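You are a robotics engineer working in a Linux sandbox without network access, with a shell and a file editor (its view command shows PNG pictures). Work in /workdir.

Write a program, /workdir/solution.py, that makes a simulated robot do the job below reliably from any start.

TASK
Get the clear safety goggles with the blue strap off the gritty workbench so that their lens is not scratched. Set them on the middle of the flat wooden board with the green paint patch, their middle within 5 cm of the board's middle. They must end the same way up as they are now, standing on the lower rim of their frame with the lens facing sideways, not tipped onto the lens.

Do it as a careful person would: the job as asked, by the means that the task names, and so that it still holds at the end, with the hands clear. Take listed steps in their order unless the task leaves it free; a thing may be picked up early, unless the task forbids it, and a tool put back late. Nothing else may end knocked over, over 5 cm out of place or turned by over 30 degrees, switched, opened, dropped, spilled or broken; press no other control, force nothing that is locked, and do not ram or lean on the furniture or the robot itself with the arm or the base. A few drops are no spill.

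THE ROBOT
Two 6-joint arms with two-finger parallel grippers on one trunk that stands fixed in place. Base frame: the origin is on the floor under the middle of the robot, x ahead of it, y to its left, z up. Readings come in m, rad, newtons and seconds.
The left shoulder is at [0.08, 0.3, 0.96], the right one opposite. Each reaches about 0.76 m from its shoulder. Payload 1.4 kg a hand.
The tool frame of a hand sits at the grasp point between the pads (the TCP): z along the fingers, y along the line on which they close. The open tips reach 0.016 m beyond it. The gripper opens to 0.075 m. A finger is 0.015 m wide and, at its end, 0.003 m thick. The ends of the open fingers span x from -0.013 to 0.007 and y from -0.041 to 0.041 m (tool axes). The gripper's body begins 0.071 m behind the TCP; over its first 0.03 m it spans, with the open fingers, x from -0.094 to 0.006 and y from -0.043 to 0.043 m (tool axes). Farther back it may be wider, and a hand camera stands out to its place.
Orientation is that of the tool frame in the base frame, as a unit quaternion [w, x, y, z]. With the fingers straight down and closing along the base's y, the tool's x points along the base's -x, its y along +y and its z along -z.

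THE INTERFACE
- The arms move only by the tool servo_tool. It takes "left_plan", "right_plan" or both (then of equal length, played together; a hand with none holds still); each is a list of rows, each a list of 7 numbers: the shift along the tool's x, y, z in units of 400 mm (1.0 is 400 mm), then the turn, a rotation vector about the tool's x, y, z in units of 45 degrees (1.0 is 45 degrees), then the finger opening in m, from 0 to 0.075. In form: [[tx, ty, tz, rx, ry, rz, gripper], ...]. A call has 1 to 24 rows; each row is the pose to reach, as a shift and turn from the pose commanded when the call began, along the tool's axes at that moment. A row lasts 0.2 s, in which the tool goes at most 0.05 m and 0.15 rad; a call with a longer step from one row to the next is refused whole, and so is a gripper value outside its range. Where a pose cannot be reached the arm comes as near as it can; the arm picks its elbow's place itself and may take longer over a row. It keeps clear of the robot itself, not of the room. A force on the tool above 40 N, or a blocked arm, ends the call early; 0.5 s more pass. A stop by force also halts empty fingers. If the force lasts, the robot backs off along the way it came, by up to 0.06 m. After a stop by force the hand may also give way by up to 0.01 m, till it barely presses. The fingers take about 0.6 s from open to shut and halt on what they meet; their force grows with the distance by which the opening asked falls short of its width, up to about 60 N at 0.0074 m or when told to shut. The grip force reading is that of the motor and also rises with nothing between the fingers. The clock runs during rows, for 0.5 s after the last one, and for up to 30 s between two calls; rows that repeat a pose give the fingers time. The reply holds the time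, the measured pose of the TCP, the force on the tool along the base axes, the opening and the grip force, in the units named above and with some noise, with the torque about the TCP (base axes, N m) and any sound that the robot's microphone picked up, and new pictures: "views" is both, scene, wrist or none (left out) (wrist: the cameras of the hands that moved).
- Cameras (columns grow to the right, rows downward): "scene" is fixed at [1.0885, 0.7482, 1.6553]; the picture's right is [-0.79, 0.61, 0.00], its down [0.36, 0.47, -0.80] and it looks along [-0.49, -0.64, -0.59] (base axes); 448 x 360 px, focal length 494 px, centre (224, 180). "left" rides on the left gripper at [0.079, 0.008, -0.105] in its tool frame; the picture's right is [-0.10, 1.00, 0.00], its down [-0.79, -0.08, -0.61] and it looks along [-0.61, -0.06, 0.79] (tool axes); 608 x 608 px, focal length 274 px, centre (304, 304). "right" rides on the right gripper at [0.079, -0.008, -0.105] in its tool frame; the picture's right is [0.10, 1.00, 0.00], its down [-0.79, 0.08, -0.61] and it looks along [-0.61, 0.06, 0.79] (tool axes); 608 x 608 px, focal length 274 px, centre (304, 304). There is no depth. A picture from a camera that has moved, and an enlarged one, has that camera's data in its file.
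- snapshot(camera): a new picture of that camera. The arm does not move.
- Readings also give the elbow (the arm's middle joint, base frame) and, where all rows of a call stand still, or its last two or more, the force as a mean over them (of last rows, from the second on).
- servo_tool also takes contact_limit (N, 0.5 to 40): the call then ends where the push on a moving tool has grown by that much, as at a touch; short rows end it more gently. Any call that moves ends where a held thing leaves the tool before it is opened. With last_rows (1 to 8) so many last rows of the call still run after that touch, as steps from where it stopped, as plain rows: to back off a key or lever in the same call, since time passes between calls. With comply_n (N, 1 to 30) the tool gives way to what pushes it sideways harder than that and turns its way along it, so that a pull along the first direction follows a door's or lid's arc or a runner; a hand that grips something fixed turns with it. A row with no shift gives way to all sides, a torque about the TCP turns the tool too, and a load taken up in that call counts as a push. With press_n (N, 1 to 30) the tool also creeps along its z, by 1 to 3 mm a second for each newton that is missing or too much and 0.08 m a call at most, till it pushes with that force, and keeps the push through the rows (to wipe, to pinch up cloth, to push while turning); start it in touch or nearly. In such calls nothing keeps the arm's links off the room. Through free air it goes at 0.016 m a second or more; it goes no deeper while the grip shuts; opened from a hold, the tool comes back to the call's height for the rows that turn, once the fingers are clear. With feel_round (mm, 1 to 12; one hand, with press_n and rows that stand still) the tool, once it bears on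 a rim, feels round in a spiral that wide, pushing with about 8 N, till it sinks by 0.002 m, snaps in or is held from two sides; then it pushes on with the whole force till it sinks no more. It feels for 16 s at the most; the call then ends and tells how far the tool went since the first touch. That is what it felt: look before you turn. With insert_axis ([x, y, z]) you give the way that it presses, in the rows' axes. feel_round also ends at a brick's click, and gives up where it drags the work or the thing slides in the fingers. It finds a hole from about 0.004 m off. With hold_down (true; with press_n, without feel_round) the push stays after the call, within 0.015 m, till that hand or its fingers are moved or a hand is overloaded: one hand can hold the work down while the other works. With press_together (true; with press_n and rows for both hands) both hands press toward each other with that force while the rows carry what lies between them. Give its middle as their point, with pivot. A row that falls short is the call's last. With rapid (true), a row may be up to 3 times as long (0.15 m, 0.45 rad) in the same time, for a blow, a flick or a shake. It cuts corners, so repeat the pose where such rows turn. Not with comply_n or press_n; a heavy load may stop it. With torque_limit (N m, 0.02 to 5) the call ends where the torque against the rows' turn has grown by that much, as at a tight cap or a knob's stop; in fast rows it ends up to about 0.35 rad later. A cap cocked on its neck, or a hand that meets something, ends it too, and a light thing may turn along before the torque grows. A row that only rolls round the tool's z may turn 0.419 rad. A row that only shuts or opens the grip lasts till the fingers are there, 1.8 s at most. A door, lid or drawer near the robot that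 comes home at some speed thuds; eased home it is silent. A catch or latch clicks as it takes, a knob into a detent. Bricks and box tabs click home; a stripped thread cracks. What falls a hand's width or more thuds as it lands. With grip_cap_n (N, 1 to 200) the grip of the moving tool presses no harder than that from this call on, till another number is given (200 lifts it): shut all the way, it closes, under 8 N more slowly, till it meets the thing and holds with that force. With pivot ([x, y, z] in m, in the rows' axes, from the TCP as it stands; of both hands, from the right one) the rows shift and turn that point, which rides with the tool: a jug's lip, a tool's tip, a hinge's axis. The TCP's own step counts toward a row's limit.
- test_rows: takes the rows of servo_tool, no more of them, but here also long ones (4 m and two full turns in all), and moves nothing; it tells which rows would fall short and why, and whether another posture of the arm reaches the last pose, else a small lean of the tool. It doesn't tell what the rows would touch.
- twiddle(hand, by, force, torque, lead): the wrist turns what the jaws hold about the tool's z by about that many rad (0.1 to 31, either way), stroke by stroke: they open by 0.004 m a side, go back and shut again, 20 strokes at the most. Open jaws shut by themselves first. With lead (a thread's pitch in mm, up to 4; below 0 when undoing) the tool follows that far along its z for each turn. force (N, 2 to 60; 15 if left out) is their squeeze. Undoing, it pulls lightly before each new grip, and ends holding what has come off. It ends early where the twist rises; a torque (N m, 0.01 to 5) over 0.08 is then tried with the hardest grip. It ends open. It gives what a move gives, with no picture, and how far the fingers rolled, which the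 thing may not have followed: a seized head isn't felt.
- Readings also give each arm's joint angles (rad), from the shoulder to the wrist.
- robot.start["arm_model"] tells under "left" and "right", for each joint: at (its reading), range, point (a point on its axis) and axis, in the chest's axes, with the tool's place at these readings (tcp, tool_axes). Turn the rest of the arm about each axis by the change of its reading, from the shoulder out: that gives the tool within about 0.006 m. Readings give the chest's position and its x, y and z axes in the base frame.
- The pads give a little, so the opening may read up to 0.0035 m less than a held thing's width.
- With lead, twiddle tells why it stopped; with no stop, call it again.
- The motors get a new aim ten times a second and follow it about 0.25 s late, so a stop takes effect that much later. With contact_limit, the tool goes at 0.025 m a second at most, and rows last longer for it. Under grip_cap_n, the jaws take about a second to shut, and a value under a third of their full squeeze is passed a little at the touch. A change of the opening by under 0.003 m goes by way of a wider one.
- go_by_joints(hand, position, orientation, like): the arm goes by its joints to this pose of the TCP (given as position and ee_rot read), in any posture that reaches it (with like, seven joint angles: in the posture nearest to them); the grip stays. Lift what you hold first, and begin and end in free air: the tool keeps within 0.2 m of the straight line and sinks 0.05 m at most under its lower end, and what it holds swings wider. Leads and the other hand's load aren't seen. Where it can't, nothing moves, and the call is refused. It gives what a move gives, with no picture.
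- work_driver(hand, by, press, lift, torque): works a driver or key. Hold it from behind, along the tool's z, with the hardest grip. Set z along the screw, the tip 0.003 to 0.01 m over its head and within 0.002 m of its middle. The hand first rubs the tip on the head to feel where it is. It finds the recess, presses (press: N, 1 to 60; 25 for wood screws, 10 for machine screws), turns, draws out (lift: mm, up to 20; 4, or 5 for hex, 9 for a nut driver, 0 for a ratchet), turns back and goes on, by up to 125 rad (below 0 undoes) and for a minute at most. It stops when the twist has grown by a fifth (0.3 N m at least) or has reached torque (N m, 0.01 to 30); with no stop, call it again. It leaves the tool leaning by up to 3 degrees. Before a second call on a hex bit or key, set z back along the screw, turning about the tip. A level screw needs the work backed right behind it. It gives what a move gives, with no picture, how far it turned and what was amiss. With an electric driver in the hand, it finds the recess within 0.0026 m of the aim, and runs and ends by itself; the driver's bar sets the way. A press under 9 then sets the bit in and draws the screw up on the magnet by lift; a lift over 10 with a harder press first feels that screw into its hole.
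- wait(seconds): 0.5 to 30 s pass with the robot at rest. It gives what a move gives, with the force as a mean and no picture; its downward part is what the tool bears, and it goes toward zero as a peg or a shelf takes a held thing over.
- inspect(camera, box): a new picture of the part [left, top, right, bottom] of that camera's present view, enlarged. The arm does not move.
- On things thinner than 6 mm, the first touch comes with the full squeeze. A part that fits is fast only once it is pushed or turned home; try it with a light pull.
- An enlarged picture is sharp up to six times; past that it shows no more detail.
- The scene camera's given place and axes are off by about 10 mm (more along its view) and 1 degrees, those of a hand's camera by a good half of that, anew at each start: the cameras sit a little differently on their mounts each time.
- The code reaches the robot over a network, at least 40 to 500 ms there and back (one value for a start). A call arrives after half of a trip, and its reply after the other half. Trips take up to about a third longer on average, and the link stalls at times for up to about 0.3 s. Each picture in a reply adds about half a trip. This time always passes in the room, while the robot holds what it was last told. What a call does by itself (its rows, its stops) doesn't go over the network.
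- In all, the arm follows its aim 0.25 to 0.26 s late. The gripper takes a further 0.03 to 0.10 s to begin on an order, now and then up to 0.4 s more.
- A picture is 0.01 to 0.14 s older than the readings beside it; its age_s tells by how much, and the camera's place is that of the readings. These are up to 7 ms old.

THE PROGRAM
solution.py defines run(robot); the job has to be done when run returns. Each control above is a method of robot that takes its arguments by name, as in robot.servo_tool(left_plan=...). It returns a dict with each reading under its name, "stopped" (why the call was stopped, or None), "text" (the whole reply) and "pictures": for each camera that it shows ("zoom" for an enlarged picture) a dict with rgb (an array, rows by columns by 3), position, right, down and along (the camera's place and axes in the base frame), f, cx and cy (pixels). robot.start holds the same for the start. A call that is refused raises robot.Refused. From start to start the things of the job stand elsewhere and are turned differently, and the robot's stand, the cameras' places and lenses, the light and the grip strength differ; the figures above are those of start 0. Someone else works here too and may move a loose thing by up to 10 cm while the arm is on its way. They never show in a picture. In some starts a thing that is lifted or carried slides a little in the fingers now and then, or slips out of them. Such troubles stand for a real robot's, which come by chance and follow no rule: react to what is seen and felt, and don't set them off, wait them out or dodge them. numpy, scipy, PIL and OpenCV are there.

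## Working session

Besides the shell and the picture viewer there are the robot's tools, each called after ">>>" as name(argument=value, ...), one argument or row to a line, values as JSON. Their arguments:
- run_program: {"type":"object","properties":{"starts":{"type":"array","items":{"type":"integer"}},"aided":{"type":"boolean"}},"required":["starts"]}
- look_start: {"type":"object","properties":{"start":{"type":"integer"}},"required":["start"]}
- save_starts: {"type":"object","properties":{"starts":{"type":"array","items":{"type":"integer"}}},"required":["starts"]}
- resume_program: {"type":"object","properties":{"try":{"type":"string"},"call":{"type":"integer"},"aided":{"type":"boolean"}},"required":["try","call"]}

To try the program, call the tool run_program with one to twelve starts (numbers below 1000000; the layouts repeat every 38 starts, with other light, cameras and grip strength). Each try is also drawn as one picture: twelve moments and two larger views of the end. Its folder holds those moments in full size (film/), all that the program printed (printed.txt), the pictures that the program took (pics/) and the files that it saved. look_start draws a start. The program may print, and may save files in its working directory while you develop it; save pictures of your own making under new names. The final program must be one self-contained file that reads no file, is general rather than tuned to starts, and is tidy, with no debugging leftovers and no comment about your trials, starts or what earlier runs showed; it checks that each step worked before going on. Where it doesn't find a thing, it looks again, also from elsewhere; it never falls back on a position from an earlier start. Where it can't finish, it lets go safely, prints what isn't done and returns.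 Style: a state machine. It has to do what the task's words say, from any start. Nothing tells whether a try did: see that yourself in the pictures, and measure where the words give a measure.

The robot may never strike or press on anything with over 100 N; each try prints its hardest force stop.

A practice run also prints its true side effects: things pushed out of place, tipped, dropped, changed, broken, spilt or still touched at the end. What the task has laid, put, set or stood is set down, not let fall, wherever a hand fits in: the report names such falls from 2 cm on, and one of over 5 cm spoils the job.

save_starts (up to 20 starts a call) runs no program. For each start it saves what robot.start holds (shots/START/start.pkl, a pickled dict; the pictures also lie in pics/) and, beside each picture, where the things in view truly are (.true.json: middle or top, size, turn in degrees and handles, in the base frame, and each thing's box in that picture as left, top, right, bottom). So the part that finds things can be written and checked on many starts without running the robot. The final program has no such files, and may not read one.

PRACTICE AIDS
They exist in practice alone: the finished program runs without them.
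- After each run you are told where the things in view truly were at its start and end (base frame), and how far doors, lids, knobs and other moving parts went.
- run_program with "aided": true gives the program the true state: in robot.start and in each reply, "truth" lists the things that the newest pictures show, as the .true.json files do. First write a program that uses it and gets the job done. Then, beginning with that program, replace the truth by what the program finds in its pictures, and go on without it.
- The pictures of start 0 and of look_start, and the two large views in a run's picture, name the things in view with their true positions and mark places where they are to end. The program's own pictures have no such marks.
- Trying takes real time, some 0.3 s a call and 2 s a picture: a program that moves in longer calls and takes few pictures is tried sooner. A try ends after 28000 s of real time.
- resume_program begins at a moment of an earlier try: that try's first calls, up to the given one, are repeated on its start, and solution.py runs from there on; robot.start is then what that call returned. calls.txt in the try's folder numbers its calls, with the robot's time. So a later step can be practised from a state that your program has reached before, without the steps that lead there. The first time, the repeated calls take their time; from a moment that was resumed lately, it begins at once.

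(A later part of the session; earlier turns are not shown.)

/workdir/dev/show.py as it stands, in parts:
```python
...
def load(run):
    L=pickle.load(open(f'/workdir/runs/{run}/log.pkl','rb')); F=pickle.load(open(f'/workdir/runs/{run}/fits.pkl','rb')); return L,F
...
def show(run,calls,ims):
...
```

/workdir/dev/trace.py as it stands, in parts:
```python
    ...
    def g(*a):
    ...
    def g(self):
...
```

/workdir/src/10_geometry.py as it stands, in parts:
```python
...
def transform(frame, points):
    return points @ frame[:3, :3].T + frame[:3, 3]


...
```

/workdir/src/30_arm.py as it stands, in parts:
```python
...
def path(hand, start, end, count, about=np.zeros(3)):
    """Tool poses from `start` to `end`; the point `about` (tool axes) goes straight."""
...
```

>>> run_program(
  starts=[8,9,12,14,15,19,20,22,24,25],
  aided=true,
)

```text
start 8: the program ran to its end; ended at 130 s after 84 calls; force stops 0; side effects: none; picture: runs/013_start8/film.png
truly, at the start (base frame, m): safety goggles middle [0.474, -0.225, 0.897], turned 155.0 degrees; old painted board middle [0.444, 0.246, 0.87], turned 101.0 degrees; mortar lump middle [0.613, -0.465, 0.865], turned -40.0 degrees; pine block middle [0.655, -0.285, 0.895], turned -90.0 degrees; oilstone middle [0.652, 0.23, 0.876], turned -90.0 degrees; right screw middle [0.655, -0.085, 0.909], turned to 0.0 degrees (shut -1080.0, open 0.0); beech block with a brass plate middle [0.655, -0.045, 0.883], turned -90.0 degrees; left screw thread middle [0.655, -0.005, 0.91], slid to -0.0075 (shut -0.008, open 0.0); left screw middle [0.655, -0.005, 0.917], turned to -1080.0 degrees (shut -1080.0, open 0.0); paring chisel middle [0.735, 0.21, 0.87], turned 84.0 degrees; sanding block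 middle [0.745, -0.355, 0.875], turned -88.0 degrees; oil can middle [0.5, -0.32, 0.533], turned 70.0 degrees; centre punch middle [0.748, -0.215, 0.865], turned -66.0 degrees
truly, at the end (base frame, m): safety goggles middle [0.462, 0.229, 0.917], turned 133.0 degrees; old painted board middle [0.455, 0.249, 0.87], turned 101.0 degrees; mortar lump middle [0.613, -0.465, 0.865], turned -40.0 degrees; mortar lump middle [0.632, -0.403, 0.864], turned -90.0 degrees
truly, parts that move: right screw turns from -1080 (shut) to 0 (open) degrees: 0 at the start, 0 to 0 on the way, 0 at the end; left screw thread slides from -8 (shut) to 0 (open) mm: -7.5 at the start, -7.5 to -7.5 on the way, -7.5 at the end; left screw turns from -1080 (shut) to 0 (open) degrees: -1080 at the start, -1080 to -1080 on the way, -1080 at the end; ultrasonic bath timer knob turns from 0 (shut) to 270 (open) degrees: 0 at the start, 0 to 0 on the way, 0 at the end; nail slides from 0 (shut) to 29 (open) mm: 0 at the start, 0 to 0 on the way, 0 at the end; vice screw bar turns from 0 (shut) to 200 (open) degrees: 0 at the start, 0 to 0 on the way, 0 at the end; vice jaw slides from 0 (shut) to 80 (open) mm: 0 at the start, 0 to 0 on the way, 0 at the end
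Done: the goggles stand on the middle of the board.

start 9: the program ran to its end; ended at 53 s after 43 calls; force stops 0; side effects: none; picture: runs/013_start9/film.png
truly, at the start (base frame, m): safety goggles middle [0.407, -0.242, 0.897], turned 29.0 degrees; old painted board middle [0.377, 0.065, 0.87], turned 29.0 degrees; pine block middle [0.605, -0.335, 0.895], turned -90.0 degrees; oilstone middle [0.602, 0.18, 0.876], turned -90.0 degrees; nail middle [0.605, -0.28, 0.946], slid to 0.0 (shut 0.0, open 0.029); wedge carton middle [0.671, 0.393, 0.918], turned -111.0 degrees; paring chisel middle [0.685, 0.16, 0.87], turned 84.0 degrees; tool tub middle [0.334, 0.65, 0.902], turned -90.0 degrees; right screw middle [0.605, -0.135, 0.909], turned to 0.0 degrees (shut -1080.0, open 0.0); chalked brick middle [0.68, -0.62, 0.9], turned -90.0 degrees; brick cutting tray middle [0.68, -0.62, 0.882], turned -90.0 degrees; beech block with a brass plate middle [0.605, -0.095, 0.883], turned -90.0 degrees; marked pine rail middle [0.765, 0.15, 0.88], turned -90.0 degrees; left screw middle [0.605, -0.055, 0.917], turned to -1080.0 degrees (shut -1080.0, open 0.0)
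truly, at the end (base frame, m): safety goggles middle [0.355, 0.06, 0.917], turned 63.0 degrees; old painted board middle [0.377, 0.065, 0.87], turned 29.0 degrees; oak chisel middle [0.338, 0.616, 0.901], turned 21.0 degrees; ash tool handle middle [0.213, 0.632, 0.896], turned -78.0 degrees; stubby screwdriver middle [0.241, 0.668, 0.886], turned 97.0 degrees; tool tub middle [0.334, 0.65, 0.902], turned -90.0 degrees; mortar lump middle [0.563, -0.515, 0.865], turned -40.0 degrees; mortar lump middle [0.582, -0.453, 0.864], turned -90.0 degrees; pine block middle [0.605, -0.335, 0.895], turned -90.0 degrees; wedge carton middle [0.671, 0.393, 0.918], turned -111.0 degrees
truly, parts that move: nail slides from 0 (shut) to 29 (open) mm: 0 at the start, 0 to 0 on the way, 0 at the end; right screw turns from -1080 (shut) to 0 (open) degrees: 0 at the start, 0 to 0 on the way, 0 at the end; left screw turns from -1080 (shut) to 0 (open) degrees: -1080 at the start, -1080 to -1080 on the way, -1080 at the end
Done: the goggles stand on the middle of the board.

start 12: the program ran to its end; ended at 70 s after 44 calls; force stops 0; side effects: none; picture: runs/013_start12/film.png
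truly, at the start (base frame, m): safety goggles middle [0.432, -0.263, 0.897], turned -141.0 degrees; old painted board middle [0.473, 0.027, 0.87], turned -180.0 degrees; pine block middle [0.605, -0.335, 0.895], turned -90.0 degrees; oilstone middle [0.602, 0.18, 0.876], turned -90.0 degrees; nail middle [0.605, -0.28, 0.946], slid to 0.0 (shut 0.0, open 0.029); wedge carton middle [0.671, 0.393, 0.918], turned -111.0 degrees; timber wedge middle [0.687, 0.43, 0.875], turned -23.0 degrees; sanding block middle [0.695, -0.405, 0.875], turned -88.0 degrees; paring chisel middle [0.685, 0.16, 0.87], turned 84.0 degrees; mortar lump middle [0.564, -0.686, 0.865], turned 10.0 degrees; centre punch middle [0.698, -0.265, 0.865], turned -66.0 degrees; right screw middle [0.605, -0.135, 0.909], turned to 0.0 degrees (shut -1080.0, open 0.0); tool tub middle [0.334, 0.65, 0.902], turned -90.0 degrees; chalked brick middle [0.68, -0.62, 0.9], turned -90.0 degrees; brick cutting tray middle [0.68, -0.62, 0.882], turned -90.0 degrees; burred cold chisel middle [0.752, -0.35, 0.87], turned -95.0 degrees
truly, at the end (base frame, m): safety goggles middle [0.49, 0.026, 0.917], turned -152.0 degrees; old painted board middle [0.473, 0.027, 0.87], turned -180.0 degrees; tool tub middle [0.334, 0.65, 0.902], turned -90.0 degrees; grey bolster middle [0.45, 0.664, 0.914], turned -99.0 degrees; mortar lump middle [0.563, -0.515, 0.865], turned -40.0 degrees; mortar lump middle [0.582, -0.453, 0.864], turned -90.0 degrees; pine block middle [0.605, -0.335, 0.895], turned -90.0 degrees
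truly, parts that move: nail slides from 0 (shut) to 29 (open) mm: 0 at the start, 0 to 0 on the way, 0 at the end; right screw turns from -1080 (shut) to 0 (open) degrees: 0 at the start, 0 to 0 on the way, 0 at the end; left screw turns from -1080 (shut) to 0 (open) degrees: -1080 at the start, -1080 to -1080 on the way, -1080 at the end; left screw thread slides from -8 (shut) to 0 (open) mm: -7.5 at the start, -7.5 to -7.5 on the way, -7.5 at the end
Done: the goggles stand on the middle of the board.

start 14: the program ran to its end; ended at 79 s after 52 calls; force stops 0; side effects: none; picture: runs/013_start14/film.png
truly, at the start (base frame, m): safety goggles middle [0.531, -0.193, 0.897], turned 33.0 degrees; old painted board middle [0.533, 0.166, 0.87], turned 14.0 degrees; pine block middle [0.705, -0.235, 0.895], turned -90.0 degrees; nail middle [0.705, -0.18, 0.946], slid to 0.0 (shut 0.0, open 0.029); mortar lump middle [0.664, -0.586, 0.865], turned 10.0 degrees; sanding block middle [0.795, -0.305, 0.875], turned -88.0 degrees; left screw thread middle [0.705, 0.045, 0.91], slid to -0.0075 (shut -0.008, open 0.0); left screw middle [0.705, 0.045, 0.917], turned to -1080.0 degrees (shut -1080.0, open 0.0); right screw middle [0.705, -0.035, 0.909], turned to 0.0 degrees (shut -1080.0, open 0.0); centre punch middle [0.798, -0.165, 0.865], turned -66.0 degrees; wedge carton middle [0.771, 0.493, 0.918], turned -111.0 degrees; beech block with a brass plate middle [0.705, 0.005, 0.883], turned -90.0 degrees; oil can middle [0.55, -0.27, 0.533], turned 70.0 degrees; chalked brick middle [0.78, -0.52, 0.9], turned -90.0 degrees; brick cutting tray middle [0.78, -0.52, 0.882], turned -90.0 degrees
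truly, at the end (base frame, m): safety goggles middle [0.512, 0.141, 0.917], turned 145.0 degrees; old painted board middle [0.533, 0.166, 0.87], turned 14.0 degrees; tool tub middle [0.434, 0.75, 0.902], turned -90.0 degrees; vice screw bar middle [0.328, -0.78, 0.906], turned to 0.0 degrees (shut 0.0, open 200.0); vice jaw middle [0.403, -0.78, 0.93], slid to 0.0 (shut 0.0, open 0.08)
truly, parts that move: nail slides from 0 (shut) to 29 (open) mm: 0 at the start, 0 to 0 on the way, 0 at the end; left screw thread slides from -8 (shut) to 0 (open) mm: -7.5 at the start, -7.5 to -7.5 on the way, -7.5 at the end; left screw turns from -1080 (shut) to 0 (open) degrees: -1080 at the start, -1080 to -1080 on the way, -1080 at the end; right screw turns from -1080 (shut) to 0 (open) degrees: 0 at the start, 0 to 0 on the way, 0 at the end; vice screw bar turns from 0 (shut) to 200 (open) degrees: 0 at the start, 0 to 0 on the way, 0 at the end; vice jaw slides from 0 (shut) to 80 (open) mm: 0 at the start, 0 to 0 on the way, 0 at the end; ultrasonic bath timer knob turns from 0 (shut) to 270 (open) degrees: 0 at the start, 0 to 0 on the way, 0 at the end
Done: the goggles stand on the middle of the board.

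start 15: the program ran to its end; ended at 64 s after 47 calls; force stops 0; side effects: none; picture: runs/013_start15/film.png
truly, at the start (base frame, m): safety goggles middle [0.418, -0.139, 0.897], turned 14.0 degrees; old painted board middle [0.383, 0.132, 0.87], turned 136.0 degrees; pine block middle [0.605, -0.285, 0.895], turned -90.0 degrees; oilstone middle [0.602, 0.23, 0.876], turned -90.0 degrees; mortar lump middle [0.563, -0.465, 0.865], turned -40.0 degrees; paring chisel middle [0.685, 0.21, 0.87], turned 84.0 degrees; right screw middle [0.605, -0.085, 0.909], turned to 0.0 degrees (shut -1080.0, open 0.0); wedge carton middle [0.671, 0.443, 0.918], turned -111.0 degrees; beech block with a brass plate middle [0.605, -0.045, 0.883], turned -90.0 degrees; left screw thread middle [0.605, -0.005, 0.91], slid to -0.0075 (shut -0.008, open 0.0); left screw middle [0.605, -0.005, 0.917], turned to -1080.0 degrees (shut -1080.0, open 0.0); marked pine rail middle [0.765, 0.2, 0.88], turned -90.0 degrees; chalked brick middle [0.68, -0.57, 0.9], turned -90.0 degrees; brick cutting tray middle [0.68, -0.57, 0.882], turned -90.0 degrees; steel flat bar middle [0.705, -0.045, 0.865], turned -90.0 degrees; tool tub middle [0.334, 0.7, 0.902], turned -90.0 degrees
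truly, at the end (base frame, m): safety goggles middle [0.364, 0.148, 0.917], turned 106.0 degrees; old painted board middle [0.383, 0.132, 0.87], turned 136.0 degrees; tool tub middle [0.334, 0.7, 0.902], turned -90.0 degrees; mortar lump middle [0.563, -0.465, 0.865], turned -40.0 degrees; mortar lump middle [0.582, -0.403, 0.864], turned -90.0 degrees; pine block middle [0.605, -0.285, 0.895], turned -90.0 degrees; mortar lump middle [0.564, -0.636, 0.865], turned 10.0 degrees; oilstone middle [0.602, 0.23, 0.876], turned -90.0 degrees
truly, parts that move: right screw turns from -1080 (shut) to 0 (open) degrees: 0 at the start, 0 to 0 on the way, 0 at the end; left screw thread slides from -8 (shut) to 0 (open) mm: -7.5 at the start, -7.5 to -7.5 on the way, -7.5 at the end; left screw turns from -1080 (shut) to 0 (open) degrees: -1080 at the start, -1080 to -1080 on the way, -1080 at the end; nail slides from 0 (shut) to 29 (open) mm: 0 at the start, 0 to 0 on the way, 0 at the end
Done: the goggles stand on the middle of the board.

start 19: the program ran to its end; ended at 110 s after 67 calls; force stops 0; side effects: none; picture: runs/013_start19/film.png
truly, at the start (base frame, m): safety goggles middle [0.431, -0.183, 0.897], turned -97.0 degrees; old painted board middle [0.374, 0.146, 0.87], turned 23.0 degrees; oilstone middle [0.602, 0.18, 0.876], turned -90.0 degrees; wedge carton middle [0.671, 0.393, 0.918], turned -111.0 degrees; pine block middle [0.605, -0.335, 0.895], turned -90.0 degrees; paring chisel middle [0.685, 0.16, 0.87], turned 84.0 degrees; mortar lump middle [0.563, -0.515, 0.865], turned -40.0 degrees; right screw middle [0.605, -0.135, 0.909], turned to 0.0 degrees (shut -1080.0, open 0.0); beech block with a brass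 plate middle [0.605, -0.095, 0.883], turned -90.0 degrees; left screw thread middle [0.605, -0.055, 0.91], slid to -0.0075 (shut -0.008, open 0.0); left screw middle [0.605, -0.055, 0.917], turned to -1080.0 degrees (shut -1080.0, open 0.0); centre punch middle [0.698, -0.265, 0.865], turned -66.0 degrees; marked pine rail middle [0.765, 0.15, 0.88], turned -90.0 degrees
truly, at the end (base frame, m): safety goggles middle [0.392, 0.158, 0.917], turned -126.0 degrees; old painted board middle [0.374, 0.146, 0.87], turned 23.0 degrees; tool tub middle [0.334, 0.65, 0.902], turned -90.0 degrees; mortar lump middle [0.563, -0.515, 0.865], turned -40.0 degrees; mortar lump middle [0.582, -0.453, 0.864], turned -90.0 degrees; pine block middle [0.605, -0.335, 0.895], turned -90.0 degrees; mortar lump middle [0.564, -0.686, 0.865], turned 10.0 degrees
truly, parts that move: right screw turns from -1080 (shut) to 0 (open) degrees: 0 at the start, 0 to 0 on the way, 0 at the end; left screw thread slides from -8 (shut) to 0 (open) mm: -7.5 at the start, -7.5 to -7.5 on the way, -7.5 at the end; left screw turns from -1080 (shut) to 0 (open) degrees: -1080 at the start, -1080 to -1080 on the way, -1080 at the end; nail slides from 0 (shut) to 29 (open) mm: 0 at the start, 0 to 0 on the way, 0 at the end; ultrasonic bath timer knob turns from 0 (shut) to 270 (open) degrees: 0 at the start, 0 to 0 on the way, 0 at the end
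LIFT was cut short: stopped in row 1 (right hand): the held thing left the tool; the commanded pose is now the measured one
Done: the goggles stand on the middle of the board.

start 20: the program ran to its end; ended at 105 s after 81 calls; force stops 0; side effects: none; picture: runs/013_start20/film.png
truly, at the start (base frame, m): safety goggles middle [0.487, -0.115, 0.897], turned -83.0 degrees; old painted board middle [0.522, 0.127, 0.87], turned -4.0 degrees; pine block middle [0.655, -0.285, 0.895], turned -90.0 degrees; oilstone middle [0.652, 0.23, 0.876], turned -90.0 degrees; right screw middle [0.655, -0.085, 0.909], turned to 0.0 degrees (shut -1080.0, open 0.0); paring chisel middle [0.735, 0.21, 0.87], turned 84.0 degrees; wedge carton middle [0.721, 0.443, 0.918], turned -111.0 degrees; oak chisel middle [0.388, 0.666, 0.901], turned 21.0 degrees; beech block with a brass plate middle [0.655, -0.045, 0.883], turned -90.0 degrees; left screw thread middle [0.655, -0.005, 0.91], slid to -0.0075 (shut -0.008, open 0.0); left screw middle [0.655, -0.005, 0.917], turned to -1080.0 degrees (shut -1080.0, open 0.0); tool tub middle [0.384, 0.7, 0.902], turned -90.0 degrees; rusty bolster middle [0.412, 0.726, 0.906], turned 178.0 degrees; chalked brick middle [0.73, -0.57, 0.9], turned -90.0 degrees; brick cutting tray middle [0.73, -0.57, 0.882], turned -90.0 degrees; marked pine rail middle [0.815, 0.2, 0.88], turned -90.0 degrees
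truly, at the end (base frame, m): safety goggles middle [0.497, 0.138, 0.917], turned 146.0 degrees; old painted board middle [0.522, 0.127, 0.87], turned -4.0 degrees; big screwdriver middle [0.355, 0.592, 0.896], turned -172.0 degrees; ash tool handle middle [0.263, 0.682, 0.896], turned -78.0 degrees; oak chisel middle [0.388, 0.666, 0.901], turned 21.0 degrees; stubby screwdriver middle [0.291, 0.718, 0.886], turned 97.0 degrees; tool tub middle [0.384, 0.7, 0.902], turned -90.0 degrees; rusty bolster middle [0.412, 0.726, 0.906], turned 178.0 degrees; beech tool handle middle [0.296, 0.779, 0.9], turned -8.0 degrees; weathered packer middle [0.3, 0.777, 0.874], turned 179.0 degrees; striped screwdriver middle [0.257, 0.807, 0.93], turned 175.0 degrees; mortar lump middle [0.613, -0.465, 0.865], turned -40.0 degrees
truly, parts that move: right screw turns from -1080 (shut) to 0 (open) degrees: 0 at the start, 0 to 0 on the way, 0 at the end; left screw thread slides from -8 (shut) to 0 (open) mm: -7.5 at the start, -7.5 to -7.5 on the way, -7.5 at the end; left screw turns from -1080 (shut) to 0 (open) degrees: -1080 at the start, -1080 to -1080 on the way, -1080 at the end; nail slides from 0 (shut) to 29 (open) mm: 0 at the start, 0 to 0 on the way, 0 at the end; vice screw bar turns from 0 (shut) to 200 (open) degrees: 0 at the start, 0 to 0 on the way, 0 at the end
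Done: the goggles stand on the middle of the board.

start 22: the program ran to its end; ended at 625 s after 522 calls; force stops 0; side effects: none; picture: runs/013_start22/film.png
truly, at the start (base frame, m): safety goggles middle [0.512, -0.19, 0.897], turned -27.0 degrees; old painted board middle [0.509, 0.099, 0.87], turned 114.0 degrees; big screwdriver middle [0.405, 0.592, 0.896], turned -172.0 degrees; oilstone middle [0.702, 0.23, 0.876], turned -90.0 degrees; oak chisel middle [0.438, 0.666, 0.901], turned 21.0 degrees; ash tool handle middle [0.313, 0.682, 0.896], turned -78.0 degrees; paring chisel middle [0.785, 0.21, 0.87], turned 84.0 degrees; pine block middle [0.705, -0.285, 0.895], turned -90.0 degrees; tool tub middle [0.434, 0.7, 0.902], turned -90.0 degrees; wedge carton middle [0.771, 0.443, 0.918], turned -111.0 degrees; stubby screwdriver middle [0.341, 0.718, 0.886], turned 97.0 degrees; nail middle [0.705, -0.23, 0.946], slid to 0.0 (shut 0.0, open 0.029); left screw thread middle [0.705, -0.005, 0.91], slid to -0.0075 (shut -0.008, open 0.0); left screw middle [0.705, -0.005, 0.917], turned to -1080.0 degrees (shut -1080.0, open 0.0); rusty bolster middle [0.462, 0.726, 0.906], turned 178.0 degrees
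truly, at the end (base frame, m): safety goggles middle [0.497, 0.12, 0.917], turned -39.0 degrees; old painted board middle [0.507, 0.102, 0.87], turned 112.0 degrees; big screwdriver middle [0.405, 0.592, 0.896], turned -172.0 degrees; ash tool handle middle [0.313, 0.682, 0.896], turned -78.0 degrees; stubby screwdriver middle [0.341, 0.718, 0.886], turned 97.0 degrees; oak chisel middle [0.438, 0.666, 0.901], turned 21.0 degrees; tool tub middle [0.434, 0.7, 0.902], turned -90.0 degrees; beech tool handle middle [0.346, 0.779, 0.9], turned -8.0 degrees; rusty bolster middle [0.462, 0.726, 0.906], turned 178.0 degrees; weathered packer middle [0.35, 0.777, 0.874], turned 179.0 degrees; striped screwdriver middle [0.307, 0.807, 0.93], turned 175.0 degrees; narrow chisel middle [0.438, 0.75, 0.88], turned -178.0 degrees
truly, parts that move: nail slides from 0 (shut) to 29 (open) mm: 0 at the start, 0 to 0 on the way, 0 at the end; left screw thread slides from -8 (shut) to 0 (open) mm: -7.5 at the start, -7.5 to -7.5 on the way, -7.5 at the end; left screw turns from -1080 (shut) to 0 (open) degrees: -1080 at the start, -1080 to -1080 on the way, -1080 at the end; right screw turns from -1080 (shut) to 0 (open) degrees: 0 at the start, 0 to 0 on the way, 0 at the end; vice jaw slides from 0 (shut) to 80 (open) mm: 0 at the start, 0 to 0 on the way, 0 at the end
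Done: the goggles stand on the middle of the board.

start 24: the program ran to its end; ended at 68 s after 48 calls; force stops 0; side effects: none; picture: runs/013_start24/film.png
truly, at the start (base frame, m): safety goggles middle [0.399, -0.122, 0.897], turned 86.0 degrees; old painted board middle [0.385, 0.124, 0.87], turned 15.0 degrees; pine block middle [0.605, -0.335, 0.895], turned -90.0 degrees; oilstone middle [0.602, 0.18, 0.876], turned -90.0 degrees; mortar lump middle [0.563, -0.515, 0.865], turned -40.0 degrees; right screw middle [0.605, -0.135, 0.909], turned to 0.0 degrees (shut -1080.0, open 0.0); wedge carton middle [0.671, 0.393, 0.918], turned -111.0 degrees; beech block with a brass plate middle [0.605, -0.095, 0.883], turned -90.0 degrees; centre punch middle [0.698, -0.265, 0.865], turned -66.0 degrees; paring chisel middle [0.685, 0.16, 0.87], turned 84.0 degrees; oak chisel middle [0.338, 0.616, 0.901], turned 21.0 degrees; left screw thread middle [0.605, -0.055, 0.91], slid to -0.0075 (shut -0.008, open 0.0); left screw middle [0.605, -0.055, 0.917], turned to -1080.0 degrees (shut -1080.0, open 0.0); tool tub middle [0.334, 0.65, 0.902], turned -90.0 degrees; grey bolster middle [0.45, 0.664, 0.914], turned -99.0 degrees; steel flat bar middle [0.705, -0.095, 0.865], turned -90.0 degrees
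truly, at the end (base frame, m): safety goggles middle [0.372, 0.118, 0.917], turned 56.0 degrees; old painted board middle [0.385, 0.124, 0.87], turned 15.0 degrees; big screwdriver middle [0.305, 0.542, 0.896], turned -172.0 degrees; long chisel middle [0.348, 0.542, 0.887], turned 180.0 degrees; ash tool handle middle [0.213, 0.632, 0.896], turned -78.0 degrees; oak chisel middle [0.338, 0.616, 0.901], turned 21.0 degrees; stubby screwdriver middle [0.241, 0.668, 0.886], turned 97.0 degrees; orange pliers middle [0.361, 0.644, 0.899], turned -155.0 degrees; orange pliers handle middle [0.344, 0.644, 0.898], turned to 0.0 degrees (shut 0.0, open 28.0); tool tub middle [0.334, 0.65, 0.902], turned -90.0 degrees; rusty bolster middle [0.362, 0.676, 0.906], turned 178.0 degrees; beech tool handle middle [0.246, 0.729, 0.9], turned -8.0 degrees; grey bolster middle [0.45, 0.664, 0.914], turned -99.0 degrees; weathered packer middle [0.25, 0.727, 0.874], turned 179.0 degrees; striped screwdriver middle [0.207, 0.757, 0.93], turned 175.0 degrees; red screwdriver middle [0.264, 0.749, 0.881], turned 173.0 degrees
truly, parts that move: right screw turns from -1080 (shut) to 0 (open) degrees: 0 at the start, 0 to 0 on the way, 0 at the end; left screw thread slides from -8 (shut) to 0 (open) mm: -7.5 at the start, -7.5 to -7.5 on the way, -7.5 at the end; left screw turns from -1080 (shut) to 0 (open) degrees: -1080 at the start, -1080 to -1080 on the way, -1080 at the end; orange pliers handle turns from 0 (shut) to 28 (open) degrees: 0 at the start, 0 to 0 on the way, 0 at the end; long-nose pliers handle turns from 0 (shut) to 28 (open) degrees: -0 at the start, -0 to -0 on the way, -0 at the end
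Done: the goggles stand on the middle of the board.

start 25: the program ran to its end; ended at 136 s after 80 calls; force stops 0; side effects: none; picture: runs/013_start25/film.png
truly, at the start (base frame, m): safety goggles middle [0.518, -0.089, 0.897], turned -70.0 degrees; old painted board middle [0.484, 0.148, 0.87], turned 82.0 degrees; big screwdriver middle [0.405, 0.542, 0.896], turned -172.0 degrees; wide chisel middle [0.435, 0.596, 0.882], turned 178.0 degrees; pine block middle [0.705, -0.335, 0.895], turned -90.0 degrees; oak chisel middle [0.438, 0.616, 0.901], turned 21.0 degrees; oilstone middle [0.702, 0.18, 0.876], turned -90.0 degrees; mortar lump middle [0.663, -0.515, 0.865], turned -40.0 degrees; ash tool handle middle [0.313, 0.632, 0.896], turned -78.0 degrees; orange pliers middle [0.461, 0.644, 0.899], turned -155.0 degrees; right screw middle [0.705, -0.135, 0.909], turned to 0.0 degrees (shut -1080.0, open 0.0); tool tub middle [0.434, 0.65, 0.902], turned -90.0 degrees; stubby screwdriver middle [0.341, 0.668, 0.886], turned 97.0 degrees; beech block with a brass plate middle [0.705, -0.095, 0.883], turned -90.0 degrees; long-nose pliers middle [0.416, 0.67, 0.881], turned -146.0 degrees; rusty bolster middle [0.462, 0.676, 0.906], turned 178.0 degrees
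truly, at the end (base frame, m): safety goggles middle [0.488, 0.165, 0.917], turned -68.0 degrees; old painted board middle [0.484, 0.148, 0.87], turned 82.0 degrees; ash tool handle middle [0.313, 0.632, 0.896], turned -78.0 degrees; big screwdriver middle [0.405, 0.542, 0.896], turned -172.0 degrees; wide chisel middle [0.435, 0.596, 0.882], turned 178.0 degrees; stubby screwdriver middle [0.341, 0.668, 0.886], turned 97.0 degrees; oak chisel middle [0.438, 0.616, 0.901], turned 21.0 degrees; orange pliers middle [0.461, 0.644, 0.899], turned -155.0 degrees; tool tub middle [0.434, 0.65, 0.902], turned -90.0 degrees; long-nose pliers middle [0.416, 0.67, 0.881], turned -146.0 degrees; beech tool handle middle [0.346, 0.729, 0.9], turned -8.0 degrees; rusty bolster middle [0.462, 0.676, 0.906], turned 178.0 degrees; striped screwdriver middle [0.307, 0.757, 0.93], turned 175.0 degrees; weathered packer middle [0.35, 0.727, 0.874], turned 179.0 degrees; narrow chisel middle [0.438, 0.7, 0.88], turned -178.0 degrees; mortise chisel middle [0.51, 0.65, 0.888], turned -162.0 degrees
truly, parts that move: right screw turns from -1080 (shut) to 0 (open) degrees: 0 at the start, 0 to 0 on the way, 0 at the end; left screw turns from -1080 (shut) to 0 (open) degrees: -1080 at the start, -1080 to -1080 on the way, -1080 at the end; left screw thread slides from -8 (shut) to 0 (open) mm: -7.5 at the start, -7.5 to -7.5 on the way, -7.5 at the end; nail slides from 0 (shut) to 29 (open) mm: 0 at the start, 0 to 0 on the way, 0 at the end
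Done: the goggles stand on the middle of the board.
```

```bash
cd /workdir && cat runs/013_start8/out.txt; echo; head -70 runs/013_start22/out.txt | cut -c1-230
```

```text
survey>PLAN c8  | g[3 5 0] -2d t0/1 z0 b[1 4 0] 0d
plan>APPROACH c8  | right a-38to l26 e0.20 w0.11 via[0.48 0.02]
approach>DESCEND c10 g0.99 | g[ 9 -1  0] 1d t0/1 z0 err[ 0.3  1.  -0.6]
descend>GRIP c18 g1.00 g1.00 g1.00 | g[2 0 0] -2d t0/1 z0
grip>LIFT c20 h6/4 | g[0 1 0] 3d t1/0 z1
lift>CARRY c24 h2/2 | g[3 0 1] 1d t1/1 z38
carry>CARRY c26 h1/1 | g[3 3 2] 0d t2/2 z43
carry>CARRY c28 h1/1 | g[2 5 2] -1d t0/2 z35
carry>AIM c32 h0/0 | g[1 8 4] -1d t0/3 z30
aim>LOWER c34 g0.94 b0.98 <s 0.93 [1 1 4] -1d t1/3> | g[4 4 4] -1d t1/3 z30 err[-0.3  1.3  0.2]
lower>RELEASE c37 h0/0 | g[3 5 4] -0d t1/1 z0 rel[-236    7    0] 59d lobes-202
release>SURVEY c39  | g[3 5 0] -0d t0/1 z0
survey>PLAN c44  | g[2 4 0] -1d t0/1 z0 b[1 4 0] -0d
plan>APPROACH c44  | left a38aw l18 e0.20 w0.20 [-20   0  20] 30d
approach>DESCEND c46 g0.98 | g[ 5 -2  0] -0d t0/1 z0 err[ 0.8 -1.1  0.3]
descend>GRIP c51 g0.98 g0.96 | g[ 3 -4  0] -0d t0/1 z0
grip>LIFT c53 h4/5 | g[ 2 -3  0] 0d t0/1 z1
lift>CARRY c57 h1/0 | g[ 2 -4  0] 0d t0/1 z37
carry>CARRY c59 h1/0 | g[ 2 -2 -2] 0d t1/1 z30
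carry>LIFT c59  | g[ 2 -2 -2] 0d t1/1 z30
lift>CARRY c61 h0/0 | g[ 3 -3 -1] -0d t0/1 z38
carry>CARRY c63 h1/0 | g[ 3 -2 -2] -0d t0/1 z44
carry>AIM c67 h2/0 | g[ 1 -3 -2] -0d t0/1 z41
aim>LOWER c69 g0.98 b0.90*0.9 <s 0.98 [-1  1 -2] -1d t0/1> | g[-2  4 -2] -1d t0/1 z41 err[-0.1 -1.1 -1. ]
lower>RELEASE c78 h0/0 g0.97 b0.76*0.9 <s 0.97 [-1  7 -2] -1d t0/1> g0.92 b0.96 <r 0.93 [ 3 -3 -3] 2d t1/1> | g[ 2  3 -3] 3d t1/1 z21 rel[-21  -2  21] 31d lobes-0
release>CHECK c80  | g[-10   0   0] 2d t0/0 z20
check>DONE c84 g0.98 b0.93 <s 0.98 [0 0 0] -2d t0/0> | g[-3  2  0] -2d t0/0 z20 rel[-21  -3  20] 32d lobes0

survey>PLAN c8  | g[  6 -17   0] -0d t0/1 z0 b[ -1 -15   0] -1d
plan>APPROACH c8  | right a-26aw l33 e0.20 w0.14 [20 16 20] -30d
approach>DESCEND c10 g0.92 | g[ -3 -10   0] -4d t0/1 z0 err[-1.1 -4.1  1.4]
descend>APPROACH c13 g1.00 | g[ 4 -9  0] -2d t0/1 z0
approach>PLAN c15 g1.00 | g[ 7 -9  0] -2d t0/1 z0 err[ 1.5 -4.2  1. ]
plan>APPROACH c15  | left a-38aw l33 e0.16 w0.14 [20  0 20] 30d
approach>DESCEND c19 g1.00 | g[ 3 -4  0] 1d t0/1 z0 err[ 2.9 -0.7 -0.4]
descend>GRIP c23 g1.00 g1.00 | g[ 4 -3  0] 2d t0/1 z0
grip>LIFT c25 h1/3 | g[ 2 -3  1] 0d t0/1 z0
lift>RECOVER c26  | g[ 7 -6 38] 5d t0/1 z0
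recover>SURVEY c28  | g[ 7 -6 38] 5d t0/1 z0
survey>PLAN c33  | g[  5 -17   0] 0d t0/1 z0 b[ -1 -16   0] -1d
plan>APPROACH c33  | left a-38aw l33 e0.18 w0.15 [20  0 20] 30d
approach>DESCEND c35 g1.00 | g[ 4 -5  0] 1d t0/1 z0 err[ 2.8 -0.5 -0.5]
descend>GRIP c40 g1.00 g1.00 | g[ 5 -3  0] 2d t0/1 z0
grip>LIFT c42 h0/3 | g[ 1 -3  1] -1d t1/1 z0
lift>CARRY c46 h8/8 | g[ 5 -3  2] -0d t8/8 z28
carry>LIFT c46  | g[ 5 -3  2] -0d t8/8 z28
lift>CARRY c50 h2/2 | g[ 5 -4  2] 1d t0/0 z38
carry>CARRY c52 h0/0 | g[ 2 -2  0] 1d t0/0 z36 | left a-36aw l24 e0.03 w0.03 [20  0 20] 30d
carry>CARRY c54 h0/0 | g[ 3 -1  0] 2d t1/1 z32
carry>AIM c57 h1/0 | g[ 3 -2  0] 2d t0/0 z39
aim>CARRY c59 g0.99 b0.92 <s 0.99 [-1 -3  1] 1d t1/0> | g[  2 -14   1] 0d t1/0 z39 err[ 1.4  0.5 -2.8]
carry>AIM c61 h1/0 | g[  3 -13   0] -1d t0/1 z39
aim>LOWER c69 g0.99 b0.75 <s 0.99 [ 0 -3  0] 0d t1/1> g0.86 b0.74 <r 0.99 [ 5 21  0] -8d t1/1> g- | g[  1 -11   0] -1d t1/1 z39 err[ 1.   0.8 -3.1]
lower>LIFT c77 h0/1 g0.99 b0.74*0.9 <s 0.99 [-1 -3  0] 1d t1/1> g0.98 b0.86*0.9 <r 0.99 [ 0 13 -1] -0d t1/1> | g[-11 -12  -1] -4d t1/1 z21 rel[22  3 21] 29d lobes3
lift>CARRY c81 h0/0 | g[-11 -13   0] -5d t0/1 z41
carry>AIM c85 h1/0 | g[-11 -11   0] -4d t0/1 z36
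aim>LOWER c87 g0.99 b0.81*0.9 <s 0.99 [ 0 -3  0] 1d t0/1> | g[  1 -10   0] -0d t0/1 z36 err[ 0.8  0.9 -3.1]
lower>LIFT c96 h1/0 g0.99 b0.75*0.9 <s 0.99 [ 0 -4  0] 0d t1/1> g0.94 b0.82*0.9 <r 0.99 [ 1 15  0] -1d t1/1> | g[-13 -12   0] -5d t1/1 z22 rel[21  3 22] 30d lobes1
lift>CARRY c99 h0/0 | g[-14 -13   0] -5d t0/1 z39
carry>AIM c103 h0/0 | g[-13 -11   0] -4d t0/2 z38
aim>CARRY c111 g0.99 b0.74*0.9 <s 0.99 [ 0 -4  1] 0d t0/2> g0.99 b0.64 <r 0.99 [  8 -23   1] -5d t0/2> g- | g[  3 -10   2] -1d t0/2 z37 err[ 1.   0.9 -3. ]
carry>AIM c114 h1/0 | g[  2 -12   2] -1d t0/2 z36
aim>CARRY c119 g0.99 b0.77 <s 0.99 [-1 -4  2] 1d t0/2> g0.91 b0.88 <r 0.98 [ 1 21  2] -7d t0/2> | g[-19 -13   2] -11d t0/2 z36 err[  1.1   0.8 -12.9]
carry>AIM c122 h1/0 | g[-18 -12   1] -10d t0/1 z39
aim>LOWER c127 g0.99 b0.71*0.9 <s 0.99 [-1 -4  1] 1d t0/1> g0.97 b0.94 <r 0.98 [ 4 21  0] -9d t0/1> | g[-17  -8   0] -12d t0/1 z39 err[  1.3   1.  -15.3]
lower>LIFT c135 h1/1 g0.99 b0.73*0.9 <s 0.99 [ 0 -4 -1] 1d t1/1> g0.99 b0.85*0.9 <r 0.99 [ 0  9 -1] -6d t1/1> | g[-3 -7 -1] -9d t1/1 z21 rel[ 17 -24  21] 39d lobes-8
lift>CARRY c138 h0/0 | g[-4 -9  0] -10d t0/1 z39
carry>AIM c141 h0/0 | g[-3 -8  1] -10d t0/1 z37
aim>LOWER c149 g0.99 b0.73*0.9 <s 0.99 [-1 -4  1] 0d t0/1> g0.96 b0.76 <r 0.84 [3 4 1] -15d t0/1> g- | g[-2 -5  2] -19d t0/2 z36 err[  1.4   0.9 -20.7]
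lower>LIFT c160 h1/0 g0.99 b0.79*0.9 <s 0.99 [-1 -3  1] 0d t1/1> g0.91 b0.77*0.9 <r 0.96 [7 7 1] -4d t1/1> g0.89 b- | g[ 2 -9  1] -1d t1/1 z21 rel[19 -5 21] 44d lobes-9
lift>CARRY c163 h1/0 | g[ 2 -9  0] -1d t0/1 z37
carry>AIM c166 h0/0 | g[ 2 -7  1] -0d t0/2 z38
aim>LOWER c168 g0.99 b0.82 <s 0.99 [-1 -4  2] 1d t0/2> | g[  2 -12   2] 0d t0/2 z38 err[ 1.1  0.8 -2.5]
lower>LIFT c177 h1/0 g0.99 b0.75*0.9 <s 0.99 [-2 -4  2] 1d t1/1> g0.98 b0.86*0.9 <r 0.96 [ 0 18  1] -6d t0/1> | g[-16 -15   1] -10d t0/1 z21 rel[21  3 21] 29d lobes2
lift>CARRY c181 h1/0 | g[-17 -15   2] -10d t1/0 z34
carry>AIM c185 h1/0 | g[-17 -16   1] -10d t1/1 z40
aim>CARRY c187 g0.99 b0.81*0.9 <s 0.99 [-2 -3  2] 1d t0/1> | g[  3 -12   2] -0d t0/1 z40 err[ 1.1  0.9 -2.8]
carry>AIM c191 h0/0 | g[  1 -14   2] -1d t0/1 z34
aim>LOWER c199 g0.99 b0.75 <s 0.99 [-3 -3  2] 1d t0/1> g0.89 b0.71*0.9 <r 0.99 [ 3 22  2] -7d t1/1> g- | g[  2 -12   1] 0d t0/1 z35 err[ 1.1  0.9 -2.2]
lower>LIFT c209 h0/1 g0.99 b0.74*0.9 <s 0.99 [-3 -3  2] 1d t1/1> g0.98 b0.87*0.9 <r 0.94 [ 2 15  2] -7d t1/1> | g[-14 -12   2] -11d t1/1 z21 rel[23  4 21] 29d lobes3
lift>CARRY c212 h0/0 | g[-15 -11   2] -10d t1/1 z37
carry>AIM c214 h1/0 | g[-13 -12   2] -10d t1/1 z36
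abandon>SURVEY c218  | g[-17 -16   2] -11d t0/1 z0
survey>PLAN c224  | g[  6 -16   0] 0d t0/1 z0 b[ -1 -16   0] -1d
plan>APPROACH c224  | left a-13aw l40 e0.18 w0.11 [20  0 20] 30d
approach>DESCEND c226 g0.99 | g[ -8 -10   0] -12d t0/1 z0 err[  3.3   0.  -12.1]
descend>GRIP c230 g1.00 g1.00 | g[-12 -10   0] -10d t0/1 z0
grip>LIFT c232 h2/2 | g[-11 -10   0] -9d t0/0 z0
lift>CARRY c236 h0/0 | g[-11 -10   1] -10d t1/1 z43
carry>CARRY c238 h0/0 | g[-10  -9   1] -11d t0/0 z39
carry>CARRY c240 h0/0 | g[-11  -9   0] -11d t0/1 z39
carry>AIM c243 h1/1 | g[-10  -7  -1] -10d t0/1 z38
aim>CARRY c245 g0.98 b0.93*0.9 <s 0.98 [ 0 -2  0] 1d t2/1> | g[  0 -13   0] -0d t2/1 z38 err[ 2.2  1.1 -1.8]
carry>AIM c247 h0/0 | g[  1 -12   0] -0d t0/2 z38
aim>LOWER c255 g0.99 b0.76 <s 0.99 [-1 -4  1] 1d t1/2> g0.59 b0.96 <r 0.59 [-26 -22   0] 19d t1/2> g- | g[  1 -11   1] 0d t1/2 z38 err[ 2.1  1.  -1.4]
lower>LIFT c265 h1/0 g0.99 b0.76*0.9 <s 0.99 [-1 -3  1] 1d t1/1> g0.98 b0.85*0.9 <r 0.95 [3 8 0] -7d t1/1> | g[-5 -6  0] -10d t1/1 z21 rel[21  3 21] 29d lobes2
lift>CARRY c269 h0/0 | g[-7 -6  1] -10d t0/1 z38
carry>AIM c273 h0/0 | g[-7 -7  1] -11d t0/1 z38
```

```bash
cd /workdir && cat > dev/q.py <<'EOF'
exec(open('/workdir/dev/show.py').read().split("if __name__")[0])
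L,F=load(sys.argv[1])
for i in range(int(sys.argv[2]),min(int(sys.argv[3]),len(L))):
    n,kw,rep=L[i]; t={x['name']:x for x in rep.get('truth') or []}; g=t.get('safety goggles'); b=t.get('old painted board'); h=[k[:-5] for k in kw if k.endswith('plan')]
    print(i,n,kw.get('camera',''),rep['time_s'] if 'time_s' in rep else '',(h[0][0],rep[h[0]+'_position'],rep[h[0]+'_opening'],rep[h[0]+'_ft_force']) if h else '',g and (g['centre'],g['yaw'],g['tilt'],g['foot_top_z'][0]),b and (b['centre'][:2],b['yaw']))
EOF
python3 dev/q.py 013_start8 66 85; python3 dev/show.py 013_start8:73,75,78 013_start22:73,76,115
```

```text
66 servo_tool  106.0 ('l', [0.3659, 0.2247, 0.9178], 0.004, [0.0, 0.6, -1.2]) ([0.446, 0.234, 0.938], 131.0, 1, 0.898) ([0.444, 0.246], 101.0)
67 snapshot left   ([0.446, 0.234, 0.938], 131.0, 1, 0.898) ([0.444, 0.246], 101.0)
68 snapshot scene   ([0.446, 0.234, 0.938], 131.0, 1, 0.898) ([0.444, 0.246], 101.0)
69 inspect scene   ([0.446, 0.234, 0.938], 131.0, 1, 0.898) ([0.444, 0.246], 101.0)
70 servo_tool  110.9 ('l', [0.3696, 0.2153, 0.9133], 0.004, [0.1, -0.2, 0.7]) ([0.45, 0.227, 0.935], 133.0, 1, 0.894) ([0.444, 0.246], 101.0)
71 servo_tool  112.1 ('l', [0.3697, 0.2162, 0.9068], 0.004, [-0.3, 0.5, 0.4]) ([0.45, 0.227, 0.927], 133.0, 1, 0.888) ([0.444, 0.246], 101.0)
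72 servo_tool  114.1 ('l', [0.3698, 0.216, 0.8964], 0.004, [-0.6, 0.6, 2.7]) ([0.45, 0.227, 0.918], 132.0, 1, 0.878) ([0.444, 0.246], 101.0)
73 snapshot left   ([0.45, 0.227, 0.918], 132.0, 1, 0.878) ([0.444, 0.246], 101.0)
74 snapshot scene   ([0.45, 0.227, 0.918], 132.0, 1, 0.878) ([0.444, 0.246], 101.0)
75 inspect scene   ([0.45, 0.227, 0.918], 132.0, 1, 0.878) ([0.444, 0.246], 101.0)
76 servo_tool  118.4 ('r', [0.2273, -0.3282, 1.042], 0.0343, [0.4, -4.9, 4.1]) ([0.45, 0.226, 0.918], 132.0, 1, 0.878) ([0.444, 0.246], 101.0)
77 snapshot right   ([0.45, 0.226, 0.918], 132.0, 1, 0.878) ([0.444, 0.246], 101.0)
78 inspect right   ([0.45, 0.226, 0.918], 132.0, 1, 0.878) ([0.444, 0.246], 101.0)
79 servo_tool  121.3 ('l', [0.3722, 0.2145, 0.8964], 0.0343, [0.5, -0.2, 2.1]) ([0.462, 0.229, 0.917], 133.0, 0, 0.879) ([0.455, 0.249], 101.0)
80 servo_tool  123.9 ('l', [0.371, 0.2163, 0.9892], 0.0343, [-1.0, -0.4, -2.7]) ([0.462, 0.229, 0.917], 133.0, 0, 0.879) ([0.455, 0.249], 101.0)
81 servo_tool  125.5 ('r', [0.235, -0.4266, 1.037], 0.0343, [2.3, 2.6, -2.4]) ([0.462, 0.229, 0.917], 133.0, 0, 0.879) ([0.455, 0.249], 101.0)
82 servo_tool  128.4 ('l', [0.2384, 0.4307, 1.0371], 0.0343, [-0.3, -2.1, -2.0]) ([0.462, 0.229, 0.917], 133.0, 0, 0.879) ([0.455, 0.249], 101.0)
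83 snapshot scene   ([0.462, 0.229, 0.917], 133.0, 0, 0.879) ([0.455, 0.249], 101.0)
84 inspect scene   ([0.462, 0.229, 0.917], 133.0, 0, 0.879) ([0.455, 0.249], 101.0)
```

View /workdir/dev/a.png

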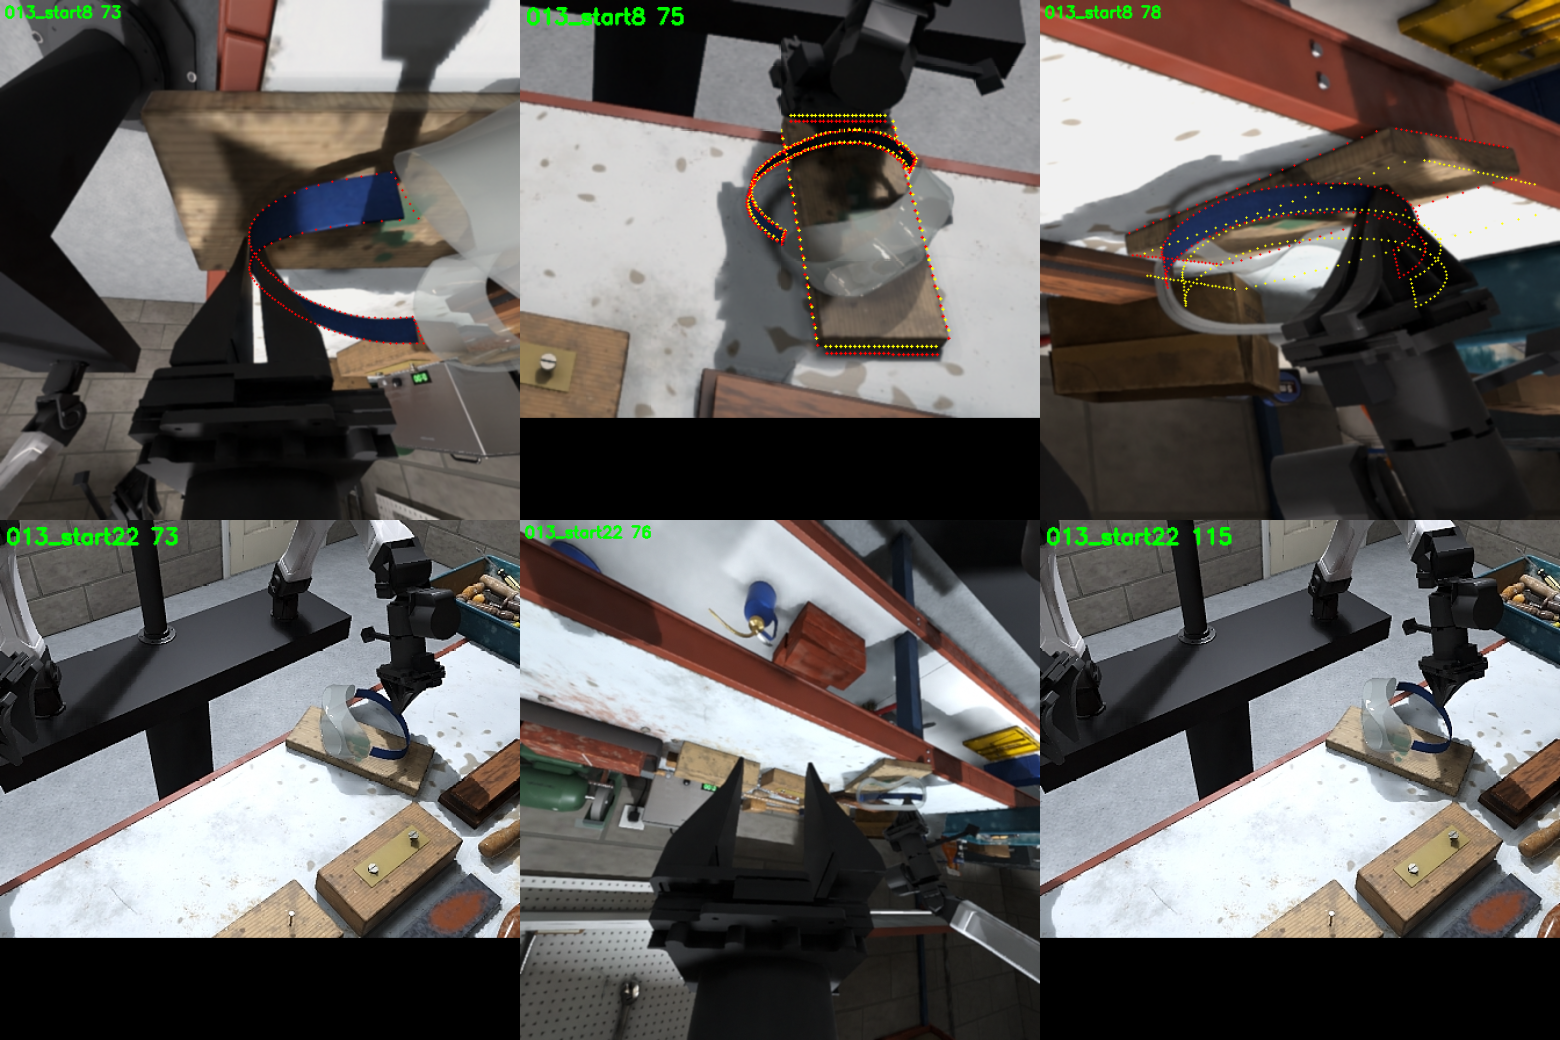

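```bash
cd /workdir && cat > dev/t_tip.py <<'EOF'
exec(open('/workdir/dev/show.py').read().split("if __name__")[0])
tips=np.array([(x,0,0.016) for x in (-0.0012,0.0066)]+[(-0.0093,0,0.0089)])
for run in sys.argv[1:]:
    run=os.path.basename(run)
    try: L,F=load(run)
    except Exception as e: continue
    print(run,[int(round(transform(np.linalg.inv(f[4]),tips)[:,2].min()*1000)) for f in F if f[1]=='find_held' and f[4] is not None][:30])
EOF
python3 dev/t_tip.py runs/01[23]*; python3 dev/show.py 013_start22:74,77,116,119,124,127; grep -h "<[rl]" runs/01[23]*/out.txt | grep -o "<[rl][^>]*>" | head -80 | tr '\n' ' '
```

```text
012_start10 [10, 10, 10, 10, 15, 12, 12, 12, 13, 12, 12, 2, 2, 2, 2, 3, 2, 2, 2]
012_start17 [4, 9, 9, 9, 9, 9, 9]
012_start36 [7, 7, 7, 7, 7, 7]
012_start6 [6, 6, 8, 9, 9, 9, 9, 5, 3, 3, 2, 3, 3, 3]
013_start12 [5, 6, 6, 6, 6, 6, 5]
013_start14 [3, 3, 4, 4, 3, 4, 3, 3]
013_start15 [0, 0, 2, 2, 1, 1, 2, 2]
013_start19 [2, 3, 4, 4, 4, 4, 5]
013_start20 [3, 5, 4, 4, 4, 4, 4, 4, 6, 6, 6, 6, 6, 7]
013_start22 [5, 5, 13, 15, 15, 15, 14, 14, 14, 14, 14, 14, 14, 14, 14, 14, 14, 14, 14, 15, 14, 14, 14, 14, 14, 14, 14, 14, 14, 4]
013_start24 [4, 4, 5, 5, 5, 5]
013_start25 [8, 9, 8, 10, 9, 9, 5, 5, 5, 5, 5, 5]
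013_start8 [4, 2, 3, 2, 2, 2, 3, 4, 5, 5, 4, 3, 3]
013_start9 [4, 4, 4, 3, 4, 4, 4]
<r 0.99 [ 1  9 -3] -1d t1/1> <r 1.00 [ 0 -6  0] 1d t1/0> <l 0.37 [0 9 2] -1d t1/1> <r 0.99 [ 5 21  0] -8d t1/1> <r 0.99 [ 0 13 -1] -0d t1/1> <r 0.99 [ 1 15  0] -1d t1/1> <r 0.99 [  8 -23   1] -5d t0/2> <r 0.98 [ 1 21  2] -7d t0/2> <r 0.98 [ 4 21  0] -9d t0/1> <r 0.99 [ 0  9 -1] -6d t1/1> <r 0.84 [3 4 1] -15d t0/1> <r 0.96 [7 7 1] -4d t1/1> <r 0.96 [ 0 18  1] -6d t0/1> <r 0.99 [ 3 22  2] -7d t1/1> <r 0.94 [ 2 15  2] -7d t1/1> <r 0.59 [-26 -22   0] 19d t1/2> <r 0.95 [3 8 0] -7d t1/1> <r 0.88 [14 23  1] -14d t1/1> <r 0.98 [ 4 13  1] -7d t1/2> <r 0.86 [17 11  0] -14d t1/2> <r 0.86 [4 0 0] -17d t0/1> <r 0.81 [6 6 0] -1d t1/2> <r 0.85 [-12 -11   0] 16d t1/2> <r 0.72 [46  4  1] -25d t0/1> <r 0.99 [ 5 30  0] -10d t1/0> <r 0.99 [-11  18  -1] -6d t1/1> <r 0.94 [-25  -1   0] 7d t1/0> <r 0.67 [40 14  1] -27d t1/1> <r 0.53 [25 18  2] -27d t1/1> <r 0.76 [12 16  1] -16d t1/2> <r 0.99 [-4 24  3] -12d t0/1> <r 0.99 [-2 17  2] -7d t0/1> <r 0.67 [-14 -12   1] 18d t1/2> <r 0.54 [27 10  3] -26d t1/1> <r 0.85 [17  5  0] -21d t0/0> <l 1.00 [3 3 0] -0d t1/0> <l 0.98 [-4  5  2] -1d t0/1> <r 0.93 [ 3 -3 -3] 2d t1/1> 
```

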